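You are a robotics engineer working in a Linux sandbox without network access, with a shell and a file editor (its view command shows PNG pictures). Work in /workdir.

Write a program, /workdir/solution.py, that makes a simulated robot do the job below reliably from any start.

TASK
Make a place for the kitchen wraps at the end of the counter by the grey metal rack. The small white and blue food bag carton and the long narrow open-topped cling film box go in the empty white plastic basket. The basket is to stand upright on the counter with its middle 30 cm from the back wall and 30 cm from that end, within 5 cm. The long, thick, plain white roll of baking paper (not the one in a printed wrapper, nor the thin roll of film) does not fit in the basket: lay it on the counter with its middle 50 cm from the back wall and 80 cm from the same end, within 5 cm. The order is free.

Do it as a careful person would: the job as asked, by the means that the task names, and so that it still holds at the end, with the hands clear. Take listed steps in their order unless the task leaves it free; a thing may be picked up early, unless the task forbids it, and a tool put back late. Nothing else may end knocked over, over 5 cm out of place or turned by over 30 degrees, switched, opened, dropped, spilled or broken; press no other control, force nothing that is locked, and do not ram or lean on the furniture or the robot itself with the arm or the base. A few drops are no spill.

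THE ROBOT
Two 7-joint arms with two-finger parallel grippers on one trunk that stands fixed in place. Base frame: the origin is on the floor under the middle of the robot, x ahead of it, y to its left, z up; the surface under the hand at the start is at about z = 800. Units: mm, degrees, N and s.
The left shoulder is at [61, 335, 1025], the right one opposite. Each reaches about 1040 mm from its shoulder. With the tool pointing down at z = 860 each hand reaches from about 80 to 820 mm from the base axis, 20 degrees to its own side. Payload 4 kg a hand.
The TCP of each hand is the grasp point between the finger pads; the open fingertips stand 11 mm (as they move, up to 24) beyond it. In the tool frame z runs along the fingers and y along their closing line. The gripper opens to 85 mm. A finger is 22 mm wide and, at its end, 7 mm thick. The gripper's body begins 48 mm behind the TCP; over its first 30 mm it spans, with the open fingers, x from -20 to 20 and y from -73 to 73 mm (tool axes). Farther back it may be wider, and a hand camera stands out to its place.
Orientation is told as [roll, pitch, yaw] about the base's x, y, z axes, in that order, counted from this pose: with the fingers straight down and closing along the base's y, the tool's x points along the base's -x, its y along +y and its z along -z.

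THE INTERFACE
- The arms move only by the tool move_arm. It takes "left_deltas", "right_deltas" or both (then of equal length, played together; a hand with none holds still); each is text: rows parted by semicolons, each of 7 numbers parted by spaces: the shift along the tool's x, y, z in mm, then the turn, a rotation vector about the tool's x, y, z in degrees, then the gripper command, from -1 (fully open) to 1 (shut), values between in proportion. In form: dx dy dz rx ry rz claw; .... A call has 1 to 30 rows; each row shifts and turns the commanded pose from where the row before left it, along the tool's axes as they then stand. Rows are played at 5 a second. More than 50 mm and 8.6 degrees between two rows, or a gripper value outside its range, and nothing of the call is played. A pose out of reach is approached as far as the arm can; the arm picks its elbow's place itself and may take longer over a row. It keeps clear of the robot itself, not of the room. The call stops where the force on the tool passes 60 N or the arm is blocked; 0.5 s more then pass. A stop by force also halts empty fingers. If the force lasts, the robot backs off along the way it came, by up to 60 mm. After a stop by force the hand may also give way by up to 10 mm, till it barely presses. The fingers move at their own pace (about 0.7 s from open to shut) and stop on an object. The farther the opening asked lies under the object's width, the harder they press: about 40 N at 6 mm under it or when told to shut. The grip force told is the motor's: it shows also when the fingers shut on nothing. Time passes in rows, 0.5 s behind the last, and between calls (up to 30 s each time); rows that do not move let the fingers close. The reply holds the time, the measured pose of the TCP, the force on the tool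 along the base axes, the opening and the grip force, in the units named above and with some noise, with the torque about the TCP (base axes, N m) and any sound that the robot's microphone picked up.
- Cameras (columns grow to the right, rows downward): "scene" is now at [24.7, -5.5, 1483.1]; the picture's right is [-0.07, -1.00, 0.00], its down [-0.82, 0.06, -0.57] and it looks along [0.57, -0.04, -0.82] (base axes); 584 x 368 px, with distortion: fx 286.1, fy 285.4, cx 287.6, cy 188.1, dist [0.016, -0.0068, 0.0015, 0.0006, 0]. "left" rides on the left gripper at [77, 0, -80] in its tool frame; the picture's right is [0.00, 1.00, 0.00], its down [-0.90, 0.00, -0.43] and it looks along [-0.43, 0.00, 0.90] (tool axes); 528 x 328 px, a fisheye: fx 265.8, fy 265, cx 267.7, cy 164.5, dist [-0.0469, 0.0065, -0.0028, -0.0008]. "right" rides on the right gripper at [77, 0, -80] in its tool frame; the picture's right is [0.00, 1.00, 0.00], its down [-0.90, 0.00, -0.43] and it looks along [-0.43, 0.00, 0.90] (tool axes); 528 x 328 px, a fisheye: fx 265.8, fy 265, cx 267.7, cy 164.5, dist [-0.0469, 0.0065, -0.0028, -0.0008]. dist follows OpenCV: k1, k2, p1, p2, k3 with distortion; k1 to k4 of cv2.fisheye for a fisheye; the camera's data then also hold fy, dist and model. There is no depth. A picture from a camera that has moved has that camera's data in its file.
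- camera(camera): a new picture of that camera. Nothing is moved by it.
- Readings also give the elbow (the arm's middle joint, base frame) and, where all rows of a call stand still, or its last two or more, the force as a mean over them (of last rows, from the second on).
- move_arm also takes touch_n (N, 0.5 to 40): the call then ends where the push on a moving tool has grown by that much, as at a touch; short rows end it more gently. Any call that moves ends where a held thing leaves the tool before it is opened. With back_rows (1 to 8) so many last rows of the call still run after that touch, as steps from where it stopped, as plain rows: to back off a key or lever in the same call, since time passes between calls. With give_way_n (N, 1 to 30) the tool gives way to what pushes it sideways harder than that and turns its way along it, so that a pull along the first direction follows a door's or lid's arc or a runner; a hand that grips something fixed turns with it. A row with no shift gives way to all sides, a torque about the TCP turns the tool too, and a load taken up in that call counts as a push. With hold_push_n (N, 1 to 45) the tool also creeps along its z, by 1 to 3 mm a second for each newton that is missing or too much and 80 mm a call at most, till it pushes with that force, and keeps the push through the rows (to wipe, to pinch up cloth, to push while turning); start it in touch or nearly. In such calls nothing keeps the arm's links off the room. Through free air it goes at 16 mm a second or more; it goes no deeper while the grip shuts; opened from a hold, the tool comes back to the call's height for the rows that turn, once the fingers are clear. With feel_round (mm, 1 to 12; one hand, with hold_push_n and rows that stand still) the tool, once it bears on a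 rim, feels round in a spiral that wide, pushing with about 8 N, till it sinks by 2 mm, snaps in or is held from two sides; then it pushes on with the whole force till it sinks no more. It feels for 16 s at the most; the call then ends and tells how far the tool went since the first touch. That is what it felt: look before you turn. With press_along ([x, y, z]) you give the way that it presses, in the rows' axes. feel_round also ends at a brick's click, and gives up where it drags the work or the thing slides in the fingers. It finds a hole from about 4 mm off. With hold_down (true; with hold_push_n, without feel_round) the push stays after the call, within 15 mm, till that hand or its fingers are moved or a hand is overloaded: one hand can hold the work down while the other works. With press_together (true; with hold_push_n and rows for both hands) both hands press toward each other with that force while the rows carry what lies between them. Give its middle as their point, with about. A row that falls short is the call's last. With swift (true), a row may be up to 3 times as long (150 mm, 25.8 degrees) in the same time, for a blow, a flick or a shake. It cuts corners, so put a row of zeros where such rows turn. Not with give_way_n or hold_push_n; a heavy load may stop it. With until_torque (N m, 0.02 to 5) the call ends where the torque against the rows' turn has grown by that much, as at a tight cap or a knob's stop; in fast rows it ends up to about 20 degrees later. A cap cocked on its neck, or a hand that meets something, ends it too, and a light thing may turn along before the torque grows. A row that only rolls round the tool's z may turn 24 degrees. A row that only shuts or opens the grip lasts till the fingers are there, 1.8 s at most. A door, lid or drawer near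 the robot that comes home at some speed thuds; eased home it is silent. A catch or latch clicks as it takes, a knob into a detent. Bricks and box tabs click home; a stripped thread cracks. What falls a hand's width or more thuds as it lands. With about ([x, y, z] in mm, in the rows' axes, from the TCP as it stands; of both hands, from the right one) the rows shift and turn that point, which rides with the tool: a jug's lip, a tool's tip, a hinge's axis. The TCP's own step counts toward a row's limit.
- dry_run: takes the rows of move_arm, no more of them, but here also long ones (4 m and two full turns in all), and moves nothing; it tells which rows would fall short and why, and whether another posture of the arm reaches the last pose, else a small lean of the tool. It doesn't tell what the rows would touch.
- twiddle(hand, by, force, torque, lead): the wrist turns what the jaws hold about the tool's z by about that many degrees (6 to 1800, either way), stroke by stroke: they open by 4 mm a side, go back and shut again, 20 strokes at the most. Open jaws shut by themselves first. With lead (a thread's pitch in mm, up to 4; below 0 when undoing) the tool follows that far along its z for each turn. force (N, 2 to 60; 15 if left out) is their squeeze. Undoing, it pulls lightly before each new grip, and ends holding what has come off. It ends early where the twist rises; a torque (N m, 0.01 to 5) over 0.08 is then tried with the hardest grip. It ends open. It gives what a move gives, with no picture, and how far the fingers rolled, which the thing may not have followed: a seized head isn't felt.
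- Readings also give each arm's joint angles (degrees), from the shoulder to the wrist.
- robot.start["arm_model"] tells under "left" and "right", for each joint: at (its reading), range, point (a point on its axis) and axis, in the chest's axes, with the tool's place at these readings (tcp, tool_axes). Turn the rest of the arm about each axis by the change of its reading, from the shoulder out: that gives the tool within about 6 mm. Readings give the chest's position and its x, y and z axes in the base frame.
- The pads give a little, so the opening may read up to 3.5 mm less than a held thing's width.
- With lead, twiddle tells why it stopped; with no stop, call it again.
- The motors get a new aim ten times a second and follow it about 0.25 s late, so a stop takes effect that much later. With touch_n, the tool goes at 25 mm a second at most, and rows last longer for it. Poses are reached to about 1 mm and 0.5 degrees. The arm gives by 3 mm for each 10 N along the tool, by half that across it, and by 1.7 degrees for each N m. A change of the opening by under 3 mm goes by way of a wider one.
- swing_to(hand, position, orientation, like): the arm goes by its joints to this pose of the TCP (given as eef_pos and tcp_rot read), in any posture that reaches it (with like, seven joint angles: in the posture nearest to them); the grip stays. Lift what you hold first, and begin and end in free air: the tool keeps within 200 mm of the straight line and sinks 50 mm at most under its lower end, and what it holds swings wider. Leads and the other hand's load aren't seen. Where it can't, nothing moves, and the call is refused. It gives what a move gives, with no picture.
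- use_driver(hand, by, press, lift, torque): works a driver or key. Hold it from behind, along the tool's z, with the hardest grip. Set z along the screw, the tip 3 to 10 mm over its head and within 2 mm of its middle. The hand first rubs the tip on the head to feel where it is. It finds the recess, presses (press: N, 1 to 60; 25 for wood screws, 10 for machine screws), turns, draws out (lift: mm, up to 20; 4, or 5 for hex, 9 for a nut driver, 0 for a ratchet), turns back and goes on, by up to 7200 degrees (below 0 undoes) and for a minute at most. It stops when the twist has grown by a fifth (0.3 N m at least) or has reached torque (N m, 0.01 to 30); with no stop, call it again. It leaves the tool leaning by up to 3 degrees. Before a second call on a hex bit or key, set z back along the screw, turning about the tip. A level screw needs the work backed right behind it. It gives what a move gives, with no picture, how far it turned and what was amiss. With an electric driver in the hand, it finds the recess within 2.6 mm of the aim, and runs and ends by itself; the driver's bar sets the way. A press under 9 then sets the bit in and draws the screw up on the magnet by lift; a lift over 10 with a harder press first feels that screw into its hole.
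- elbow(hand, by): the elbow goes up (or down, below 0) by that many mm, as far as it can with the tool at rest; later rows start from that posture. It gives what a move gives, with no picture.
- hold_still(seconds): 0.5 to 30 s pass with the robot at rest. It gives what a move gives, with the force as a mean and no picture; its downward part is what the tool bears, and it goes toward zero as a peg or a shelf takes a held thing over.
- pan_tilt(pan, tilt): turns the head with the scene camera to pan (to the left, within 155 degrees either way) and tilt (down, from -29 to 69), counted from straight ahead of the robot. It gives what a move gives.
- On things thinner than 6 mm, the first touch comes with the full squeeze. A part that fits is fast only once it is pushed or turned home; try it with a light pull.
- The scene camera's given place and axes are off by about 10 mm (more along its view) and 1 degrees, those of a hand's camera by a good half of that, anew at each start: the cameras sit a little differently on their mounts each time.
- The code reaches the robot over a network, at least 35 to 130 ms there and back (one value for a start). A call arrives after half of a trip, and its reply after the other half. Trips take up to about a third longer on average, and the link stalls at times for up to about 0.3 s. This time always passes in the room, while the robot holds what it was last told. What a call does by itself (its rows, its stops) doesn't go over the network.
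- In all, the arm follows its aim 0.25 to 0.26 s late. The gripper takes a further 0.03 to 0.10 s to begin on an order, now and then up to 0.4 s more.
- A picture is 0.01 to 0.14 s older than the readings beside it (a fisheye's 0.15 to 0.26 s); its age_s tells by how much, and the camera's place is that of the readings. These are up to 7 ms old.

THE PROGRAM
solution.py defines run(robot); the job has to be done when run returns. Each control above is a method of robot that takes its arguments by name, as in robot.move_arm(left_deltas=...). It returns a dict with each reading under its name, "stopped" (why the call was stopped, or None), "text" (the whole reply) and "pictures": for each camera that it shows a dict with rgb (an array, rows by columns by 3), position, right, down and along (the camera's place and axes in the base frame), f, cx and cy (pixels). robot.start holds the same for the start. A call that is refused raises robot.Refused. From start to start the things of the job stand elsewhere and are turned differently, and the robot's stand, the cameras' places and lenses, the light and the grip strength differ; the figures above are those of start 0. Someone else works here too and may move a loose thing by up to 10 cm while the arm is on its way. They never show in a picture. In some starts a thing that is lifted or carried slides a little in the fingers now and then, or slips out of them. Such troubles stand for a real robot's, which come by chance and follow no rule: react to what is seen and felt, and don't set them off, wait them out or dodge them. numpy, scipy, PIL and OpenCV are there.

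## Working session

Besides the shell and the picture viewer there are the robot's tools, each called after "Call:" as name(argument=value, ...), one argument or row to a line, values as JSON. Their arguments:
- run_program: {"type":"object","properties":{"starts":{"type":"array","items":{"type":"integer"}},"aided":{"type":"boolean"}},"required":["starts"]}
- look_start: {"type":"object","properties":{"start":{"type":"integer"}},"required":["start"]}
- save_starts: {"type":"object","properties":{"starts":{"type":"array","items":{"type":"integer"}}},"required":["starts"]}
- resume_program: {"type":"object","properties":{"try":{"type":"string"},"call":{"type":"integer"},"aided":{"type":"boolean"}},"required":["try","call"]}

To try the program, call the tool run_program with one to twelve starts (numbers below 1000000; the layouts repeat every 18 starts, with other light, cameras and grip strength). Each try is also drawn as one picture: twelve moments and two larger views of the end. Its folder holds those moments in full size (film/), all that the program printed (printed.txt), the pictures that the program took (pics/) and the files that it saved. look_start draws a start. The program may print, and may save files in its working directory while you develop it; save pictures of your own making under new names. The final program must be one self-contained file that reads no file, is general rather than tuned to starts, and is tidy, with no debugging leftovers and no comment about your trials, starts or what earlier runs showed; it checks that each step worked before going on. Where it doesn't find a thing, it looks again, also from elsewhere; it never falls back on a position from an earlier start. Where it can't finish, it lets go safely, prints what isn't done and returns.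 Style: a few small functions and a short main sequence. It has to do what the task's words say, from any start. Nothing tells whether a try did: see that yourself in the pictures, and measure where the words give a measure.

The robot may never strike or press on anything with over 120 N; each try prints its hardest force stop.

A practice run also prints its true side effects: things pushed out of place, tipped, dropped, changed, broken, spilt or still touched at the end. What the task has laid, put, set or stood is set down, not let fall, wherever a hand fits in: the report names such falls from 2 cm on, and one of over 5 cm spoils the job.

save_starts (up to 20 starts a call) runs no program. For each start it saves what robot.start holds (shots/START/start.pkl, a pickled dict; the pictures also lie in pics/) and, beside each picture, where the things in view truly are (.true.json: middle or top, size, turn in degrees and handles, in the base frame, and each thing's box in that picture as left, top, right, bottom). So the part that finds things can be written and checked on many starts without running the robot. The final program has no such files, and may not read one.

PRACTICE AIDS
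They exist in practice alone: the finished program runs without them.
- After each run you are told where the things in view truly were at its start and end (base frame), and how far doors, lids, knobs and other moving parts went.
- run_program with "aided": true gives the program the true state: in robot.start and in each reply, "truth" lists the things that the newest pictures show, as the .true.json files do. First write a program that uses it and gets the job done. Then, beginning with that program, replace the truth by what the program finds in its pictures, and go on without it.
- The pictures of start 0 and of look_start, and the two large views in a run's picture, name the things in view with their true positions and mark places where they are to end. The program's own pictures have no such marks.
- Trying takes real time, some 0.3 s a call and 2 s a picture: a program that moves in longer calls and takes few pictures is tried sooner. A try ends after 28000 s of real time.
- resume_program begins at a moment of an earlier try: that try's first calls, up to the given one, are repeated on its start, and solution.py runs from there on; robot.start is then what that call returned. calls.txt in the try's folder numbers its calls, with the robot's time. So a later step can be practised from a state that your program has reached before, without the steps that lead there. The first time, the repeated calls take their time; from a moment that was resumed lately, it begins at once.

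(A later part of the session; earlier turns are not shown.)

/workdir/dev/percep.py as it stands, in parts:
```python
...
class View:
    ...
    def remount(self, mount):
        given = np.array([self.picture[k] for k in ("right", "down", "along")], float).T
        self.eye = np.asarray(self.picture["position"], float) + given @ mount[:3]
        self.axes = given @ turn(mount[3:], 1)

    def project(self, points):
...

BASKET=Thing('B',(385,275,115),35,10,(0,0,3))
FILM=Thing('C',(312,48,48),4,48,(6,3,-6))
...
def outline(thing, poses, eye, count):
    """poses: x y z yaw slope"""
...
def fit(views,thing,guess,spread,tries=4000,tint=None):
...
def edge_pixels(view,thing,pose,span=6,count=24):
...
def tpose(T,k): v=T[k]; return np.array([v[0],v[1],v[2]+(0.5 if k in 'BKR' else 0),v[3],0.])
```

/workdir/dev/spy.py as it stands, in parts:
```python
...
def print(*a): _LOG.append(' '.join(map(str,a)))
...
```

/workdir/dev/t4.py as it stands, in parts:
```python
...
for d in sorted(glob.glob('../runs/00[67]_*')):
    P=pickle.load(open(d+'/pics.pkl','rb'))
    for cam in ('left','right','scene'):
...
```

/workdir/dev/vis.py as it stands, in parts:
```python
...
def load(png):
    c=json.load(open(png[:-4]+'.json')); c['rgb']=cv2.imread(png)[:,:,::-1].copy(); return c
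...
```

Call:
run_program(
  starts=[6,9,13],
  aided=true,
)

```text
start 6: the program ran to its end; ended at 44 s after 26 calls; force stops 0; side effects: none; picture: runs/008_start6/film.png
truly, at the start (base frame, mm): food bag carton middle [761.0, 96.0, 826.0], turned 91.0 degrees; white basket top [449.0, -22.0, 804.0], turned 84.0 degrees; cling film box middle [295.0, 442.0, 824.0], turned 38.0 degrees; white basket middle [449.0, -22.0, 857.0], turned 84.0 degrees; counter end top [630.0, -450.0, 800.0], turned -90.0 degrees; unwrapped baking paper roll middle [605.0, 235.0, 825.0], turned 0.0 degrees; black counter top [560.0, 440.0, 800.0], turned -90.0 degrees; kitchen scale tare button middle [617.0, 340.0, 819.0], slid to -0.0 (shut 0.0, open 2.0)
truly, at the end (base frame, mm): food bag carton middle [761.0, 96.0, 826.0], turned 91.0 degrees; white basket top [449.0, -22.0, 804.0], turned 84.0 degrees; cling film box middle [295.0, 442.0, 824.0], turned 38.0 degrees; white basket middle [449.0, -22.0, 857.0], turned 84.0 degrees; counter end top [630.0, -450.0, 800.0], turned -90.0 degrees; unwrapped baking paper roll middle [605.0, 235.0, 825.0], turned 0.0 degrees; black counter top [560.0, 440.0, 800.0], turned -90.0 degrees; large folded baking paper sheet middle [397.0, 750.0, 800.0], its own corners [[318.0, 570.0, 800.0], [318.0, 570.0, 800.0], [317.0, 930.0, 800.0], [317.0, 930.0, 800.0]], 52% lying open
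truly, parts that move: kitchen scale tare button slides from 0 (shut) to 2 (open) mm: -0 at the start, -0 to -0 on the way, -0 at the end; carton flap turns from 0 (shut) to 170 (open) degrees: 0 at the start, 0 to 0 on the way, 0 at the end

start 9: the program ran to its end; ended at 43 s after 26 calls; force stops 0; side effects: none; picture: runs/008_start9/film.png
truly, at the start (base frame, mm): food bag carton middle [634.0, -38.0, 826.0], turned 172.0 degrees; white basket top [352.0, -62.0, 804.0], turned -90.0 degrees; cling film box middle [298.0, 360.0, 824.0], turned -136.0 degrees; white basket middle [352.0, -62.0, 857.0], turned -90.0 degrees; counter end top [630.0, -450.0, 800.0], turned -90.0 degrees; unwrapped baking paper roll middle [460.0, 192.0, 825.0], turned 1.0 degrees; black counter top [560.0, 440.0, 800.0], turned -90.0 degrees; carton flap middle [542.0, -26.0, 824.0], turned to 0.0 degrees (shut 0.0, open 170.0); kitchen scale tare button middle [645.0, 340.0, 819.0], slid to -0.0 (shut 0.0, open 2.0)
truly, at the end (base frame, mm): food bag carton middle [634.0, -38.0, 826.0], turned 172.0 degrees; white basket top [352.0, -62.0, 804.0], turned -90.0 degrees; cling film box middle [298.0, 360.0, 824.0], turned -136.0 degrees; white basket middle [352.0, -62.0, 857.0], turned -90.0 degrees; counter end top [630.0, -450.0, 800.0], turned -90.0 degrees; unwrapped baking paper roll middle [460.0, 192.0, 825.0], turned 1.0 degrees; black counter top [560.0, 440.0, 800.0], turned -90.0 degrees; large folded baking paper sheet middle [397.0, 750.0, 800.0], its own corners [[318.0, 570.0, 800.0], [318.0, 570.0, 800.0], [317.0, 930.0, 800.0], [317.0, 930.0, 800.0]], 52% lying open
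truly, parts that move: carton flap turns from 0 (shut) to 170 (open) degrees: 0 at the start, 0 to 0 on the way, 0 at the end; kitchen scale tare button slides from 0 (shut) to 2 (open) mm: -0 at the start, -0 to -0 on the way, -0 at the end

start 13: the program ran to its end; ended at 43 s after 26 calls; force stops 0; side effects: none; picture: runs/008_start13/film.png
truly, at the start (base frame, mm): food bag carton middle [799.0, 80.0, 826.0], turned 3.0 degrees; white basket top [444.0, 30.0, 804.0], turned -151.0 degrees; cling film box middle [373.0, 521.0, 824.0], turned 9.0 degrees; white basket middle [444.0, 30.0, 857.0], turned -151.0 degrees; counter end top [680.0, -400.0, 800.0], turned -90.0 degrees; unwrapped baking paper roll middle [746.0, 285.0, 825.0], turned 0.0 degrees; black counter top [610.0, 490.0, 800.0], turned -90.0 degrees
truly, at the end (base frame, mm): food bag carton middle [799.0, 80.0, 826.0], turned 3.0 degrees; white basket top [444.0, 30.0, 804.0], turned -151.0 degrees; cling film box middle [373.0, 521.0, 824.0], turned 9.0 degrees; white basket middle [444.0, 30.0, 857.0], turned -151.0 degrees; counter end top [680.0, -400.0, 800.0], turned -90.0 degrees; unwrapped baking paper roll middle [746.0, 285.0, 825.0], turned 0.0 degrees; black counter top [610.0, 490.0, 800.0], turned -90.0 degrees; large folded baking paper sheet middle [447.0, 800.0, 800.0], its own corners [[368.0, 620.0, 800.0], [368.0, 620.0, 800.0], [367.0, 980.0, 800.0], [367.0, 980.0, 800.0]], 52% lying open
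truly, parts that move: kitchen scale tare button slides from 0 (shut) to 2 (open) mm: -0 at the start, -0 to -0 on the way, -0 at the end
```

```bash
cd /workdir/dev; cat > t5.py <<'E'
from percep import *
import glob,pickle,time
np.set_printoptions(precision=2,suppress=True,linewidth=200)
CAMS=['left','right','scene']
for d in sorted(glob.glob('../runs/008_*')):
    P=pickle.load(open(d+'/pics.pkl','rb')); tp=tpose(P[0][3],'B'); O={}
    for i,(n,c,p,T,_) in enumerate(P):
        v=View(p); pose,s=fit([v],BASKET,tp,(40,40,20,5,3),1000); O[i]=(CAMS.index(c),v,*edge_pixels(v,BASKET,pose),s)
    def res(x,idx):
        out=[]; pose=np.array([[x[18],x[19],857.5,x[20],0]])
        for i in idx:
            c,v,pix,nrm,_=O[i]; v.remount(x[6*c:6*c+6]); p,_=outline(BASKET,pose,v.eye,24); out.append(((np.stack(v.project(p[0])[:2],1)-pix)*nrm).sum(1))
        return np.concatenate(out+[x[:18]/np.tile([6,6,6,.6,.6,.6],3)*0.5])
    for idx in ([3,5,7,9,11],[1,2,3,5,6,7,9,10,11]):
        r=least_squares(res,np.r_[np.zeros(18),tp[[0,1,3]]],args=(idx,),loss='soft_l1',f_scale=0.5)
        print(d[8:],r.x[:18].round(1),'pose err',r.x[18:]-tp[[0,1,3]])
    A=res(r.x,range(12))[:-18].reshape(12,-1); A[A==0]=np.nan; print('  per view',np.nanmedian(abs(A),1)); print('  score',np.array([O[i][4] for i in range(12)]))
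E
time python3 t5.py
```

```text
008_start13 [ -5.6  -0.8 -10.   -0.4   0.2  -0.2   1.9  -3.5  12.5   0.    0.1  -0.5   3.1   1.    4.1  -0.    0.4   0.3] pose err [ 0.04 -0.54  0.14]
008_start13 [-4.4 -1.9 -9.8 -0.6  0.2 -0.2 -0.7 -4.6 12.6 -0.2  0.5 -0.5  3.7  1.4  3.7 -0.   0.4  0.3] pose err [-0.51 -0.88  0.18]
  per view [0.08 0.22 0.22 0.33 0.22 0.19 0.26 0.19 0.15 0.11  nan 0.06]
  score [0.93 0.52 0.78 0.54 0.75 0.75 0.46 0.79 0.81 0.81 0.   0.93]
008_start6 [-7.1  7.6 -9.   0.8 -0.  -0.2  4.2  1.8 -7.2 -0.6  0.1 -0.5  2.  -1.6  6.6  0.1  0.7  0.2] pose err [ 0.24 -0.1   0.85]
008_start6 [-8.   2.3 -8.9  0.1  0.2  0.3 15.9  2.8 -6.9 -0.5 -1.7 -0.4 -0.3 -1.6  6.6  0.1  0.9  0.5] pose err [0.21 0.38 0.43]
  per view [ 0.26  0.7   0.12  0.53  0.25  0.24  0.18  0.38  0.73  0.4  27.58  0.13]
  score [0.92 0.77 0.78 0.76 0.79 0.78 0.45 0.8  0.72 0.72 0.03 0.94]
008_start9 [ -38.7 -105.3   32.7  -13.6    9.4   12.5    0.2    8.7    5.     0.5   -0.1   11.3  -53.7  -11.7  -11.8    0.7    7.9    9.8] pose err [ -0.64  -0.06 -12.01]
008_start9 [  1.    5.1 -11.6  -0.2   0.5  -0.2  35.4 -10.7   9.3  -2.2  -5.4  -0.4   4.3   2.  -22.    0.7   1.    0.4] pose err [-1.51  3.86 -0.25]
  per view [ 0.1   0.76  0.2  12.17  7.31  5.61  0.2   1.53  0.74  0.64 11.22  0.05]
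  score [0.96 0.68 0.48 0.5  0.64 0.64 0.18 0.74 0.64 0.64 0.02 0.96]/workdir/dev/t5.py:17: RuntimeWarning: All-NaN slice encountered
  A=res(r.x,range(12))[:-18].reshape(12,-1); A[A==0]=np.nan; print('  per view',np.nanmedian(abs(A),1)); print('  score',np.array([O[i][4] for i in range(12)]))

real	0m5.201s
user	0m7.928s
sys	0m0.153s
```

```bash
cd /workdir/dev; cat > t6.py <<'E'
from percep import *
import pickle
ims=[]
for d,idx in [('008_start9',[3,5,7,9]),('008_start6',[7,9])]:
    P=pickle.load(open('../runs/'+d+'/pics.pkl','rb')); tp=tpose(P[0][3],'B')
    for i in idx:
        v=View(P[i][2]); pose,s=fit([v],BASKET,tp,(40,40,20,5,3),1000); pix,nrm=edge_pixels(v,BASKET,pose); print((pose-tp).round(1),s)
        im=cv2.resize(P[i][2]['rgb'][:,:,::-1],None,fx=1.5,fy=1.5,interpolation=cv2.INTER_CUBIC)
        for q,n in zip(pix,nrm): cv2.circle(im,tuple(((q+.5)*1.5).astype(int)),1,(0,0,255) if n.any() else (0,255,255),-1)
        ims.append(im[:,150:650])
cv2.imwrite('a.png',np.vstack([np.hstack(ims[:3]),np.hstack(ims[3:])]))
E
python3 t6.py
```

```text
[ 4.3 36.6 -8.  -0.1 -0.1] 0.5017971
[-1.5 -3.3  0.4 -1.4 -2.3] 0.64301753
[ 3.7 -3.2  5.4 -0.5 -0.4] 0.7407677
[ 1.3  5.5  4.8 -0.6 -1.4] 0.6396009
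[ 6.  -4.9 -7.2  0.5 -0.3] 0.7974609
[-0.8  7.2 -6.6  0.3  0. ] 0.72080636
```

View /workdir/dev/a.png

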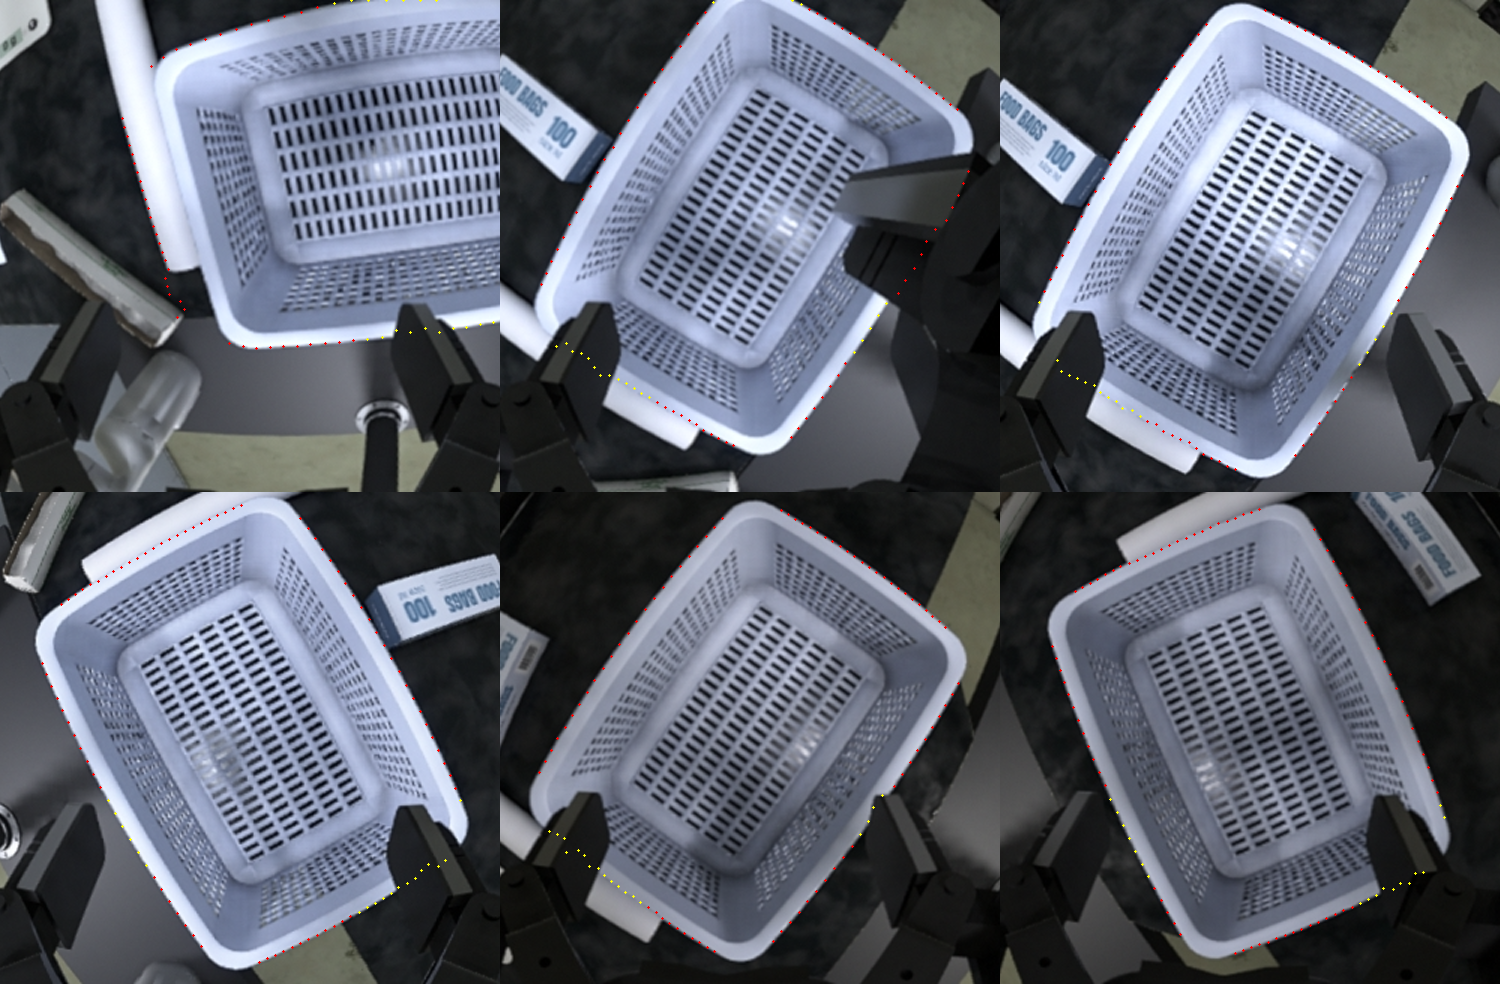

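```bash
cd /workdir/dev; sed -i "s/35,10,(0,0,3))/35,10,(0,-8,10))/" percep.py; cat > t7.py <<'E'
from percep import *
import glob,pickle,time
np.set_printoptions(precision=2,suppress=True,linewidth=200)
for st,cam in [(6,'right'),(6,'left'),(9,'right'),(5,'right'),(11,'right'),(13,'left')]:
    O=[]; keys=[]
    for d in sorted(glob.glob(f'../runs/00[678]_start{st}')):
        P=pickle.load(open(d+'/pics.pkl','rb'))
        for i,(n,c,p,T,_) in enumerate(P):
            if c!=cam or p['position'][2]<1170: continue
            tp=tpose(T,'B'); v=View(dict(p)); pose,s=fit([v],BASKET,tp,(40,40,20,5,3),1000)
            if s<0.7: continue
            if T['B'] not in keys: keys.append(T['B'])
            O.append((keys.index(T['B']),v,*edge_pixels(v,BASKET,pose),p))
    def res(x,free):
        out=[]
        for k,v,pix,nrm,p0 in O:
            b=keys[k]; e=x[11+3*k:14+3*k]; pose=np.array([[b[0]+e[0],b[1]+e[1],857.5,b[3]+e[2],0]]); a=x[6:11]*free
            v.picture.update(f=p0['f']+a[0],fy=p0['fy']+a[0]+a[1],cx=p0['cx']+a[2],cy=p0['cy']+a[3],dist=p0['dist']+[a[4]*0.01,0,0,0])
            v.remount(x[:6]); p,_=outline(BASKET,pose,v.eye,24); out.append(((np.stack(v.project(p[0])[:2],1)-pix)*nrm).sum(1))
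        return np.concatenate(out+[x[:6]/[6,6,6,.6,.6,.6]*0.5,x[6:11]*0.1,x[11:]*1.0])
    for free in (0,1):
        r=least_squares(res,np.zeros(11+3*len(keys)),args=(free,),loss='soft_l1',f_scale=0.3); A=r.fun[:96*len(O)].reshape(len(O),-1); A[A==0]=np.nan
        print(st,cam,r.x[:6].round(1),r.x[6:11],np.nanmedian(abs(A),1))
E
time python3 t7.py; python3 - <<'E'
import pickle
for s in (0,5,6):
    d=pickle.load(open(f'/workdir/shots/{s}/start.pkl','rb'))
    for c,p in d['pictures'].items(): print(s,c,p['f'],p['fy'],p['cx'],p['cy'],p['dist'])
E
```

```text
6 right [15.1  7.  -6.4  0.1 -1.5 -1.2] [-0.  0.  0. -0.  0.] [0.38 0.43 0.3  0.38 0.23 0.21 0.38 0.64 0.51 0.49]
6 right [11.4 14.1 -8.4 -2.1  0.7 -0.6] [ 0.78 -1.22  7.29 14.18  1.78] [0.26 0.27 0.16 0.26 0.21 0.18 0.26 0.26 0.3  0.29]
6 left [-9.8  2.1 -9.   0.2  0.4 -0.1] [-0. -0. -0.  0.  0.] [0.09 0.27 0.09 0.2  0.16 0.09 0.26 0.21 0.18]
6 left [-9.7  2.8 -4.   0.3  0.3 -0.1] [-3.5  -0.62 -0.61  0.17  0.62] [0.1  0.2  0.1  0.17 0.13 0.1  0.15 0.19 0.2 ]
9 right [ 2.4  3.   5.7 -0.2 -0.1 -0.3] [ 0. -0.  0.  0. -0.] [0.07]
9 right [ 2.8  4.2  3.4  0.1  0.  -0.4] [ 2.52 -0.4   0.5  -0.69 -1.  ] [0.07]
5 right [ 0.   0.6  0.6  0.4  0.2 -0.8] [-0. -0.  0. -0.  0.] [0.13 0.15 0.16 0.19]
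5 right [-0.6  4.1  6.2  0.6  0.1 -0.4] [-5.01  0.03 -0.37  0.73  1.77] [0.13 0.12 0.22 0.14]
11 right [ 1.2  3.4 10.7  1.   0.4  0.2] [-0.  0. -0. -0.  0.] [0.09 0.14]
11 right [1.2 1.8 6.2 0.7 0.1 0.3] [ 4.15 -0.2  -1.35  0.38 -1.59] [0.08 0.09]
13 left [ -1.9   2.2 -10.2  -0.1   0.    0.3] [-0. -0. -0. -0. -0.] [0.13 0.07 0.14]
13 left [ -3.2   1.7 -11.5  -0.3  -0.2  -0. ] [ 1.23 -0.27 -1.58  0.54 -0.4 ] [0.06 0.11 0.14]
0 scene 286.1 285.4 287.6 188.1 [ 0.016  -0.0068  0.0015  0.0006  0.    ]
0 right 265.8 265.0 267.7 164.5 [-0.0469  0.0065 -0.0028 -0.0008]
0 left 265.8 265.0 267.7 164.5 [-0.0469  0.0065 -0.0028 -0.0008]
5 scene 279.6 278.8 287.6 188.1 [ 0.016  -0.0068  0.0015  0.0006  0.    ]
5 right 265.8 265.0 267.7 164.5 [-0.0469  0.0065 -0.0028 -0.0008]
5 left 265.8 265.0 267.7 164.5 [-0.0469  0.0065 -0.0028 -0.0008]
6 scene 294.1 293.3 287.6 188.1 [ 0.016  -0.0068  0.0015  0.0006  0.    ]
6 right 265.8 265.0 267.7 164.5 [-0.0469  0.0065 -0.0028 -0.0008]
6 left 265.8 265.0 267.7 164.5 [-0.0469  0.0065 -0.0028 -0.0008]
real	0m6.884s
user	0m8.835s
sys	0m0.320s
```

```bash
cd /workdir; ls; ls dev runs | head -100; cat dev/motion.py
```

```text
dev
pics
runs
shots
solution.py
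start0
dev:
a.png
aided.py
calrun.py
lib0.py
m0.png
m1.png
m2.png
mont.py
motion.py
mounts.pkl
percep.py
spy.py
survey.py
t1.py
t2.py
t3.py
t4.py
t5.py
t6.py
t7.py
vis.py

runs:
002_start1
003_start0
004_start0
005_start14
005_start4
006_start4
006_start5
006_start6
006_start7
007_start1
007_start10
007_start11
007_start2
007_start3
007_start6
007_start8
007_start9
008_start13
008_start6
008_start9
import itertools
from dataclasses import dataclass

import cv2
import numpy as np
from scipy.optimize import least_squares
from scipy.spatial.transform import Rotation

TOP = 800.0
SHOULDER = {"left": np.array([61.0, 332.0, 1025.0]), "right": np.array([61.0, -332.0, 1025.0])}
UPPER_ARM, FOREARM, HAND = 421.0, 314.0, 310.0
REACH = 718.0
OPEN = 85.0
UP = np.array([0.0, 0.0, 1.0])
PARK = {"left": (260.0, 600.0, 1150.0), "right": (260.0, -540.0, 1150.0)}


class Trouble(Exception):
    pass


def turn(axis, degrees):
    return Rotation.from_rotvec(np.multiply(axis, degrees), degrees=True).as_matrix()


def wrap(degrees, period=360.0):
    return (degrees + period / 2) % period - period / 2


def bearing(v):
    return np.degrees(np.arctan2(v[1], v[0]))


def tool_axes(heading, pitch=0.0, roll=0.0):
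    return turn(UP, heading) @ turn((1, 0, 0), roll) @ turn((0, -1, 0), pitch) @ np.diag([1.0, -1.0, -1.0])


def heading_and_lean(axes):
    across = np.cross(-UP, axes[:, 2])
    lean = across / (np.linalg.norm(across) + 1e-9) * np.degrees(np.arccos(min(1.0, -axes[2, 2])))
    return bearing(turn(lean, -1) @ axes[:, 0]), lean


def strain(hand, point, axes):
    arm = point - HAND * axes[:, 2] - SHOULDER[hand]
    span = np.linalg.norm(arm)
    if not 270 < span <= REACH:
        return np.inf
    side = np.cross(arm, UP) / np.hypot(*arm[:2])
    rise = np.degrees(np.arccos((UPPER_ARM**2 + span**2 - FOREARM**2) / (2 * UPPER_ARM * span)))
    fore = (arm - turn(side, rise) @ arm * UPPER_ARM / span) / FOREARM
    bend = np.degrees(np.arccos(fore @ axes[:, 2]))
    twist = bearing((axes[:, 2] @ np.cross(fore, side), axes[:, 2] @ side))
    spin = bearing(-fore @ axes)
    across = max(0.0, -np.sign(SHOULDER[hand][1]) * arm[1] - 0.5 * arm[0])
    if not 12 < bend < 112 or abs(twist) > 110 or abs(wrap(spin + 180)) > 160 or across > 400:
        return np.inf
    return (across / 250) ** 2 + ((span - 530) / 200) ** 4 + ((bend - 65) / 50) ** 4 + (twist / 90) ** 2 + (wrap(spin + 180) / 150) ** 4


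def lean_to_reach(hand, point, axes, pivot):
    out = pivot - SHOULDER[hand]
    step = turn(np.cross(out, UP) / np.hypot(*out[:2]), 1.0)
    for _ in range(50):
        if np.linalg.norm(point - HAND * axes[:, 2] - SHOULDER[hand]) <= REACH:
            break
        point, axes = pivot + step @ (point - pivot), step @ axes
    return point, axes


class Arms:
    def __init__(self, robot):
        self.robot, self.now = robot, dict(robot.start)
        self.width = {"left": OPEN, "right": OPEN}

    def pose(self, hand):
        rot = Rotation.from_euler("xyz", self.now[hand + "_tcp_rot"], degrees=True).as_matrix()
        return np.array(self.now[hand + "_eef_pos"], float), rot @ np.diag([-1.0, 1.0, -1.0])

    def play(self, hand, rows, **options):
        claw = 1 - 2 * self.width[hand] / OPEN
        for first in range(0, len(rows), 30):
            text = ";".join(" ".join(f"{v:.3f}" for v in (*row, claw)) for row in rows[first:first + 30])
            self.now.update(self.robot.move_arm(**{hand + "_deltas": text}, **options))
            if self.now["stopped"]:
                return False
        return True

    def grip(self, hand, width):
        self.width[hand] = width
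        self.play(hand, [np.zeros(6)])
        return self.now[hand + "_grasp_force"]

    def move(self, hand, point, axes, pace=1.0, **options):
        start, start_axes = self.pose(hand)
        (head0, lean0), (head1, lean1) = heading_and_lean(start_axes), heading_and_lean(axes)
        wrist = self.now[hand + "_joint angles"][6] * (1 if hand == "right" else -1)
        was, out = bearing(start - SHOULDER[hand]) + wrist, bearing(point - SHOULDER[hand])
        head0, head1 = was + wrap(head0 - was), out + wrap(head1 - out)
        swing = np.hypot(head1 - head0, np.linalg.norm(lean1 - lean0))
        count = int(max(np.linalg.norm(point - start) / 48, swing / 7.5) / pace) + 2
        shares = np.r_[0.5, np.ones(count - 2), 0.5]
        rows, here, frame = [], start, start_axes
        for t in np.cumsum(shares) / shares.sum():
            there = start + t * (point - start)
            ahead = turn(lean0 + t * (lean1 - lean0), 1) @ tool_axes(head0 + t * (head1 - head0))
            rows.append([*(there - here) @ frame, *Rotation.from_matrix(frame.T @ ahead).as_rotvec(degrees=True)])
            here, frame = there, ahead
        return self.play(hand, rows, **options)
```

```bash
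cd /workdir; cat dev/spy.py; cat dev/aided.py; cat dev/calrun.py
```

```text
import pickle, builtins
_LOG=[]
def print(*a): _LOG.append(' '.join(map(str,a)))
NAMES={'cling film box':'C','food bag carton':'K','white basket':'B','unwrapped baking paper roll':'R'}
class Spy:
    """Development only: logs each call, with the true places when aided."""
    def __init__(s,robot):
        s._r=robot; s.start=robot.start; s.Refused=robot.Refused; s.T={}; s.n=0; s.pics=[]; s.state=dict(robot.start); s._note(robot.start)
        for c,p in robot.start.get('pictures',{}).items(): s.pics.append((0,c,p,dict(s.T),None))
    def _note(s,r):
        out=''
        for t in r.get('truth',[]):
            if t['name'] in NAMES and 'centre' in t:
                k=NAMES[t['name']]; v=(*[int(x) for x in t['centre']],int(t['yaw']),int(t['tilt']))
                if s.T.get(k)!=v: out+=f' {k}{v}'
                s.T[k]=v
        return out
    def save(s): pickle.dump(s.pics,open('pics.pkl','wb')); open('log.txt','w').write('\n'.join(_LOG)+'\n')
    def __getattr__(s,name):
        def call(**kw):
            r=getattr(s._r,name)(**kw); s.n+=1; s.state.update(r); out=s._note(r)
            h=kw.get('hand') or ('left' if 'left_deltas' in kw else 'right' if 'right_deltas' in kw else None)
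            line=f"#{s.n} {s.state['time_s']} {name[:4]}"
            if h and h+'_eef_pos' in r:
                f=lambda k,d=0:' '.join(f'{v:.{d}f}' for v in r[h+'_'+k])
                line+=f" {h[0]} p[{f('eef_pos')}] r[{f('tcp_rot')}] q[{f('joint angles')}] F[{f('contact_force',1)}] T[{f('ft_torque',2)}] o{r[h+'_opening']} g{r[h+'_grasp_force']}"
            if name=='camera':
                line+=' '+kw['camera']; s.pics.append((s.n,kw['camera'],r['pictures'][kw['camera']],dict(s.T),None))
            extra=[l for l in r['text'].split('\n') if 'sound' in l or 'heard' in l or 'thud' in l]
            print(line+out,('STOP '+r['stopped'][:110]) if r['stopped'] else '',*extra)
            return r
        return call
SIZE={'C':(312,48,48),'K':(184,64,53),'R':(360,51,51),'B':(385,275,115)}
GZ={'C':32,'K':36,'R':30}
def P(robot,k): v=robot.T[k]; return np.array([v[0],v[1],v[3]],float)
def at(pose,z): return np.array([pose[0],pose[1],TOP+z])
def look_pose(hand,target,heading,dist):
    axes=tool_axes(heading,25); point=target+UP*dist-axes@np.array([77,0,-80.])
    return lean_to_reach(hand,point,axes,target)
def plan(k,pose,goals):
    best=(np.inf,)
    for hand,flip,pitch,goal,flip2 in itertools.product(SHOULDER,(0,180),(0,10,20,30,40,50),goals,(0,180)):
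        a,b=tool_axes(pose[2]+flip,pitch),tool_axes(goal[2]+flip2,pitch)
        c=strain(hand,at(pose,GZ[k]+25),a)+strain(hand,at(goal,GZ[k]),b)+strain(hand,at(goal,GZ[k]+120),b)+((pitch-20)/25)**2
        if c<best[0]: best=(c,hand,flip,pitch,goal,flip2)
    return best
def park(arms,hand):
    p=np.array(PARK[hand])
    if np.linalg.norm(arms.pose(hand)[0]-p)>20: 
        try: arms.now.update(arms.robot.swing_to(hand=hand,position=list(p),orientation=[0,0,180],like=[-50,5,0,83,0,92,50]))
        except arms.robot.Refused as e: print('REFUSED',e); arms.move(hand,p,tool_axes(0,0))
def carry(robot,arms,k,goal_of,lift):
    pose=P(robot,k); best=plan(k,pose,[goal_of()]); print('PLAN',k,best)
    if len(best)==1: return True
    _,hand,flip,pitch,goal,flip2=best
    park(arms,'left' if hand=='right' else 'right'); arms.width[hand]=OPEN
    arms.move(hand,*look_pose(hand,at(pose,50),pose[2]+flip,320)); robot.camera(camera=hand)
    if np.abs(P(robot,k)-pose).max()>5: print('MOVED'); return False
    a=tool_axes(pose[2]+flip,pitch)
    arms.move(hand,*lean_to_reach(hand,at(pose,90),a,at(pose,40))); robot.camera(camera=hand)
    if np.abs(P(robot,k)-pose).max()>5: print('MOVED low'); arms.move(hand,*lean_to_reach(hand,at(pose,200),a,at(pose,40))); return False
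    arms.move(hand,at(pose,GZ[k]),a,touch_n=6); robot.camera(camera=hand); robot.camera(camera='scene')
    if k=='K':
        for w in (61,59.5,58,56.5,55):
            if arms.grip(hand,w)>6: break
    else: arms.grip(hand,SIZE[k][1]-7)
    held=lambda: arms.now[hand+'_grasp_force']>2
    b=tool_axes(goal[2]+flip2,pitch); high=GZ[k]+lift
    ok=held() and arms.move(hand,*lean_to_reach(hand,at(pose,high),a,at(pose,high)),pace=0.6) and held()
    if ok:
        robot.camera(camera='scene')
        ok=arms.move(hand,*lean_to_reach(hand,at(goal,high),b,at(goal,high)),pace=0.7) and held()
    if ok:
        robot.camera(camera=hand); robot.camera(camera='scene'); goal=goal_of(); b=tool_axes(goal[2]+flip2,pitch)
        arms.move(hand,at(goal,high-12),b); arms.move(hand,at(goal,GZ[k]-8),b,touch_n=3); ok=held()
        arms.grip(hand,SIZE[k][1]+10)
        arms.move(hand,at(goal,GZ[k]+110),b)
    else:
        print('LOST'); robot.hold_still(seconds=1); robot.camera(camera=hand); robot.camera(camera='scene'); robot.hold_still(seconds=3)
    arms.width[hand]=OPEN
    arms.move(hand,*look_pose(hand,at(P(robot,k),50),goal[2]+flip2,380)); robot.camera(camera=hand)
    return ok
def slide(robot,arms,goal):
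    hand='right'; park(arms,'left'); pose=P(robot,'B'); best=(np.inf,)
    arms.move(hand,*look_pose(hand,at(pose,115),wrap(pose[2],180),340)); robot.camera(camera=hand); pose=P(robot,'B')
    shift=np.r_[goal-pose[:2],0]
    for side,flip,pitch in itertools.product(range(4),(1,-1),(0,15,30)):
        n=turn(UP,pose[2]+90*side)[:,0]; p=at(pose,98)+n*(SIZE['B'][side%2]/2-13); a=tool_axes(pose[2]+90*side+90*flip,pitch,18*flip)
        c=strain(hand,p,a)+strain(hand,p-70*a[:,2],a)+strain(hand,p+shift,a)-n@shift/np.linalg.norm(shift)
        if c<best[0]: best=(c,p,a,side,flip,pitch)
    _,p,a,*rest=best; print('SLIDE',rest,a[:,2])
    arms.width[hand]=55; arms.move(hand,p-70*a[:,2],a); robot.camera(camera=hand); robot.camera(camera='scene')
    if np.abs(P(robot,'B')-pose).max()>5: print('MOVED'); return False
    arms.move(hand,p,a,touch_n=6); arms.grip(hand,0)
    arms.move(hand,p+UP*3,a)
    arms.move(hand,p+UP*3+shift*[0.15,0.7,0],a,pace=0.4) and arms.move(hand,p+UP*3+shift,a,pace=0.4)
    q=arms.pose(hand)[0]; q[2]=p[2]; arms.move(hand,q,a); arms.grip(hand,55); arms.move(hand,q-80*a[:,2],a); arms.width[hand]=OPEN
    arms.move(hand,*look_pose(hand,at(P(robot,'B'),115),wrap(pose[2],180),340)); robot.camera(camera=hand)
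    return np.linalg.norm(P(robot,'B')[:2]-goal)<20
def run(robot):
    robot=Spy(robot); arms=Arms(robot)
    e=[t for t in robot.start['truth'] if t['name']=='counter end'][0]['top']; wall,end=e[0]+320,e[1]-250; robot.T['W']=(wall,end)
    try:
        robot.pan_tilt(pan=0,tilt=52)
        arms.move('left',*look_pose('left',np.array([520,250,850.]),0,430)); robot.camera(camera='left')
        park(arms,'left')
        arms.move('right',*look_pose('right',np.array([560,-100,850.]),0,430)); robot.camera(camera='right')
        arms.move('right',*look_pose('right',np.array([780,-400,850.]),0,400)); robot.camera(camera='right')
        park(arms,'right'); robot.camera(camera='scene')
        def slot(off):
            def f():
                b=P(robot,'B'); n=turn(UP,b[2])[:2,1]; n=n*np.sign(n@[-0.7,0.7]); return np.r_[b[:2]+n*off,b[2]]
            return f
        for k,off in (('C',38),('K',-35)):
            for _ in range(3):
                if carry(robot,arms,k,slot(off),140): break
        for _ in range(3):
            if slide(robot,arms,np.array([wall-300,end+300])): break
        for _ in range(3):
            if carry(robot,arms,'R',lambda:np.array([wall-500,end+800,0.]),35): break
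        park(arms,'left'); park(arms,'right'); robot.camera(camera='scene')
    finally: robot.save()
    builtins.print([l for l in _LOG if l.startswith(('LOST','MOVED','REF'))])
def run(robot):
    robot=Spy(robot); arms=Arms(robot)
    e=[t for t in robot.start['truth'] if t['name']=='counter end'][0]['top']; wall,end=e[0]+320,e[1]-250; robot.T['W']=(wall,end)
    def look(hand,target,heading,dist,twice=False):
        arms.move(hand,*look_pose(hand,np.array(target,float),heading,dist))
        if twice: robot.camera(camera=hand)
        robot.hold_still(seconds=0.6); robot.camera(camera=hand)
    try:
        robot.pan_tilt(pan=0,tilt=52); b=at(P(robot,'B'),115)
        look('left',b,60,330); look('left',b,-60,330,True); look('left',[560,300,850],0,420)
        park(arms,'left')
        look('right',b,-60,330); look('right',b,60,330,True); look('right',[780,-330,850],0,400)
        park(arms,'right'); robot.camera(camera='scene')
    finally: robot.save()
```

```bash
cd /workdir; cat dev/percep.py; cat dev/t7.py; cat dev/vis.py; cat dev/mont.py; nproc; free -g
```

```text
from motion import *

class View:
    def __init__(self, picture, mount=np.zeros(6)):
        self.picture = picture
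        smooth = cv2.GaussianBlur(np.asarray(picture["rgb"], np.float32), (0, 0), 0.7)
        self.colour = np.log(smooth + 12)
        self.remount(mount)

    def remount(self, mount):
        given = np.array([self.picture[k] for k in ("right", "down", "along")], float).T
        self.eye = np.asarray(self.picture["position"], float) + given @ mount[:3]
        self.axes = given @ turn(mount[3:], 1)

    def project(self, points):
        pic = self.picture
        x, y, z = np.moveaxis(((points - self.eye) @ self.axes), -1, 0)
        k = pic["dist"]
        if pic["model"] == "fisheye":
            off = np.hypot(x, y) + 1e-6
            angle = np.arctan2(off, z)
            scale = angle * np.polyval([*k[::-1], 1], angle**2) / off
            u, v = x * scale, y * scale
            clear = (angle < 1.0) & ~((v > 0.15) & (abs(u) > 0.27))
        else:
            x, y = x / np.maximum(z, 1), y / np.maximum(z, 1)
            r2 = x * x + y * y
            scale = np.polyval([k[4], k[1], k[0], 1], r2) + 2 * k[2] * y + 2 * k[3] * x
            u, v = x * scale + k[3] * r2, y * scale + k[2] * r2
            clear = r2 < 2.5
        u, v = u * pic["f"] + pic["cx"], v * pic["fy"] + pic["cy"]
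        rows, columns = self.colour.shape[:2]
        return u, v, clear & (u > 1) & (v > 1) & (u < columns - 2) & (v < rows - 2)

    def sample(self, points):
        u, v, seen = self.project(points)
        return cv2.remap(self.colour, u.astype(np.float32), v.astype(np.float32), cv2.INTER_LINEAR), seen

@dataclass(eq=False)
class Thing:
    name: str
    size: tuple
    corner: float
    skirt: float
    tint: tuple
    round: bool=False

BASKET=Thing('B',(385,275,115),35,10,(0,-8,10))
FILM=Thing('C',(312,48,48),4,48,(6,3,-6))
CARTON=Thing('K',(184,64,53),4,53,(-2,0,4))
ROLL=Thing('R',(360,51,51),12,51,(1,1,0),True)
TH={t.name:t for t in (BASKET,FILM,CARTON,ROLL)}

def frames(poses):
    return Rotation.from_euler('ZY',poses[...,3:5],degrees=True).as_matrix()

def outline(thing, poses, eye, count):
    """poses: x y z yaw slope"""
    half=np.array(thing.size)/2
    out=np.repeat([[1.,0,0],[-1,0,0],[0,1,0],[0,-1,0]],count,0)
    share=np.tile((np.arange(count)+0.5)/count*2-1,4)[:,None]
    edge=out*half+out[:,[1,0,2]]*share*(half-thing.corner)
    R=frames(poses); c=np.einsum('ni,nij->nj',eye-poses[:,:3],R)
    faces=c@out.T>np.abs(out)@half
    pts=np.repeat(edge[None],len(poses),0)
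    if thing.round:
        pts[...,2]=np.where(faces,-1,1)*np.sqrt(half[1]**2-edge[:,1]**2)
        d=np.hypot(c[:,1],c[:,2]); ang=np.arctan2(c[:,2],c[:,1])[:,None]-out[2*count:,1]*np.arccos(np.minimum(half[1]/d,1))[:,None]
        pts[:,2*count:,1],pts[:,2*count:,2]=half[1]*np.cos(ang),half[1]*np.sin(ang)
    else:
        pts[...,2]=half[2]-faces*thing.skirt
    Rt=R.transpose(0,2,1)
    return poses[:,None,:3]+pts@Rt, out@Rt

def steps(view,thing,poses,gap,count):
    p,n=outline(thing,poses,view.eye,count)
    a,sa=view.sample(p-gap*n); b,sb=view.sample(p+gap*n)
    return a-b,sa&sb

def match(views,thing,poses,gap,count,tint):
    tot=0; cnt=0
    for v in views:
        d,seen=steps(v,thing,poses,gap,count)
        tot=tot+(np.tanh(d@np.float32(tint))*seen).mean(1)
    return tot/len(views)

def fit(views,thing,guess,spread,tries=4000,tint=None):
    rng=np.random.default_rng(0); spread=np.array(spread,float); tint=tint or thing.tint
    poses=guess+spread*rng.uniform(-1,1,(tries,5))
    for gap,count,keep in ((14,4,200),(10,5,100),(7,6,50),(5,8,30),(4,10,20),(3,12,10),(2.5,16,10),(2.5,16,10)):
        s=np.concatenate([match(views,thing,poses[i:i+8000],gap,count,tint) for i in range(0,len(poses),8000)])
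        best=poses[np.argsort(-s)[:keep]]
        poses=np.repeat(best,20,0); poses=np.r_[best,np.clip(poses+rng.normal(size=poses.shape)*(gap-1.5)*np.array([.7,.7,.7,.3,.3]),guess-spread,guess+spread)]
    return np.median(best,0),s.max()

def edge_pixels(view,thing,pose,span=6,count=24):
    p,n=outline(thing,pose[None],view.eye,count); p,n=p[0],n[0]
    o=np.arange(-span,span+.1,0.5); line=p[:,None]+o[:,None]*n[:,None]
    col,seen=view.sample(line); fall=np.maximum(-np.gradient(np.exp(col[...,2]),axis=1),1e-6)**4
    off=fall@o/fall.sum(1)
    pix=np.stack(view.project(p+off[:,None]*n)[:2],1)
    tang=np.stack(view.project(p+off[:,None]*n+np.cross(n,UP))[:2],1)-pix
    nrm=tang[:,::-1]*[1,-1]/np.linalg.norm(tang,axis=1,keepdims=True)
    return pix,nrm*seen.all(1)[:,None]
def tpose(T,k): v=T[k]; return np.array([v[0],v[1],v[2]+(0.5 if k in 'BKR' else 0),v[3],0.])
from percep import *
import glob,pickle,time
np.set_printoptions(precision=2,suppress=True,linewidth=200)
for st,cam in [(6,'right'),(6,'left'),(9,'right'),(5,'right'),(11,'right'),(13,'left')]:
    O=[]; keys=[]
    for d in sorted(glob.glob(f'../runs/00[678]_start{st}')):
        P=pickle.load(open(d+'/pics.pkl','rb'))
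        for i,(n,c,p,T,_) in enumerate(P):
            if c!=cam or p['position'][2]<1170: continue
            tp=tpose(T,'B'); v=View(dict(p)); pose,s=fit([v],BASKET,tp,(40,40,20,5,3),1000)
            if s<0.7: continue
            if T['B'] not in keys: keys.append(T['B'])
            O.append((keys.index(T['B']),v,*edge_pixels(v,BASKET,pose),p))
    def res(x,free):
        out=[]
        for k,v,pix,nrm,p0 in O:
            b=keys[k]; e=x[11+3*k:14+3*k]; pose=np.array([[b[0]+e[0],b[1]+e[1],857.5,b[3]+e[2],0]]); a=x[6:11]*free
            v.picture.update(f=p0['f']+a[0],fy=p0['fy']+a[0]+a[1],cx=p0['cx']+a[2],cy=p0['cy']+a[3],dist=p0['dist']+[a[4]*0.01,0,0,0])
            v.remount(x[:6]); p,_=outline(BASKET,pose,v.eye,24); out.append(((np.stack(v.project(p[0])[:2],1)-pix)*nrm).sum(1))
        return np.concatenate(out+[x[:6]/[6,6,6,.6,.6,.6]*0.5,x[6:11]*0.1,x[11:]*1.0])
    for free in (0,1):
        r=least_squares(res,np.zeros(11+3*len(keys)),args=(free,),loss='soft_l1',f_scale=0.3); A=r.fun[:96*len(O)].reshape(len(O),-1); A[A==0]=np.nan
        print(st,cam,r.x[:6].round(1),r.x[6:11],np.nanmedian(abs(A),1))
import numpy as np,cv2,json,pickle
def project(cam,P):
    P=np.asarray(P,float); A=np.array([cam['right'],cam['down'],cam['along']]); q=(P-np.array(cam['position']))@A.T
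    d=cam['dist']; x,y,z=q[...,0],q[...,1],q[...,2]
    if cam['model']=='fisheye':
        r=np.hypot(x,y)+1e-9; t=np.arctan2(r,z); t2=t*t; s=t*(1+t2*(d[0]+t2*(d[1]+t2*(d[2]+t2*d[3]))))/r; u,v=x*s,y*s
    else:
        x,y=x/z,y/z; r2=x*x+y*y; s=1+r2*(d[0]+r2*(d[1]+r2*d[4])); u=x*s+2*d[2]*x*y+d[3]*(r2+2*x*x); v=y*s+d[2]*(r2+2*y*y)+2*d[3]*x*y
    return np.stack([cam['f']*u+cam['cx'],cam['fy']*v+cam['cy']],-1)
def load(png):
    c=json.load(open(png[:-4]+'.json')); c['rgb']=cv2.imread(png)[:,:,::-1].copy(); return c
def ortho(cam,z,x0,x1,y0,y1,res=2):
    X,Y=np.meshgrid(np.arange(x1,x0,-res),np.arange(y1,y0,-res),indexing='ij'); uv=project(cam,np.stack([X,Y,X*0+z],-1)).astype(np.float32)
    return cv2.remap(cam['rgb'],uv[...,0],uv[...,1],cv2.INTER_LINEAR)
import sys,cv2,numpy as np,os
out,cols,scale=sys.argv[1],int(sys.argv[2]),float(sys.argv[3])
ims=[]
for f in sys.argv[4:]:
    im=cv2.imread(f); im=cv2.resize(im,(int(528*scale),int(328*scale)),interpolation=cv2.INTER_CUBIC if scale>1 else cv2.INTER_AREA); cv2.putText(im,os.path.basename(f)[:-4],(4,14),0,0.45,(0,255,255),1); ims.append(im)
while len(ims)%cols: ims.append(ims[0]*0)
cv2.imwrite(out,np.vstack([np.hstack(ims[i:i+cols]) for i in range(0,len(ims),cols)]))
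2
               total        used        free      shared  buff/cache   available
Mem:               3           0           3           0           0           3
Swap:              0           0           0
```

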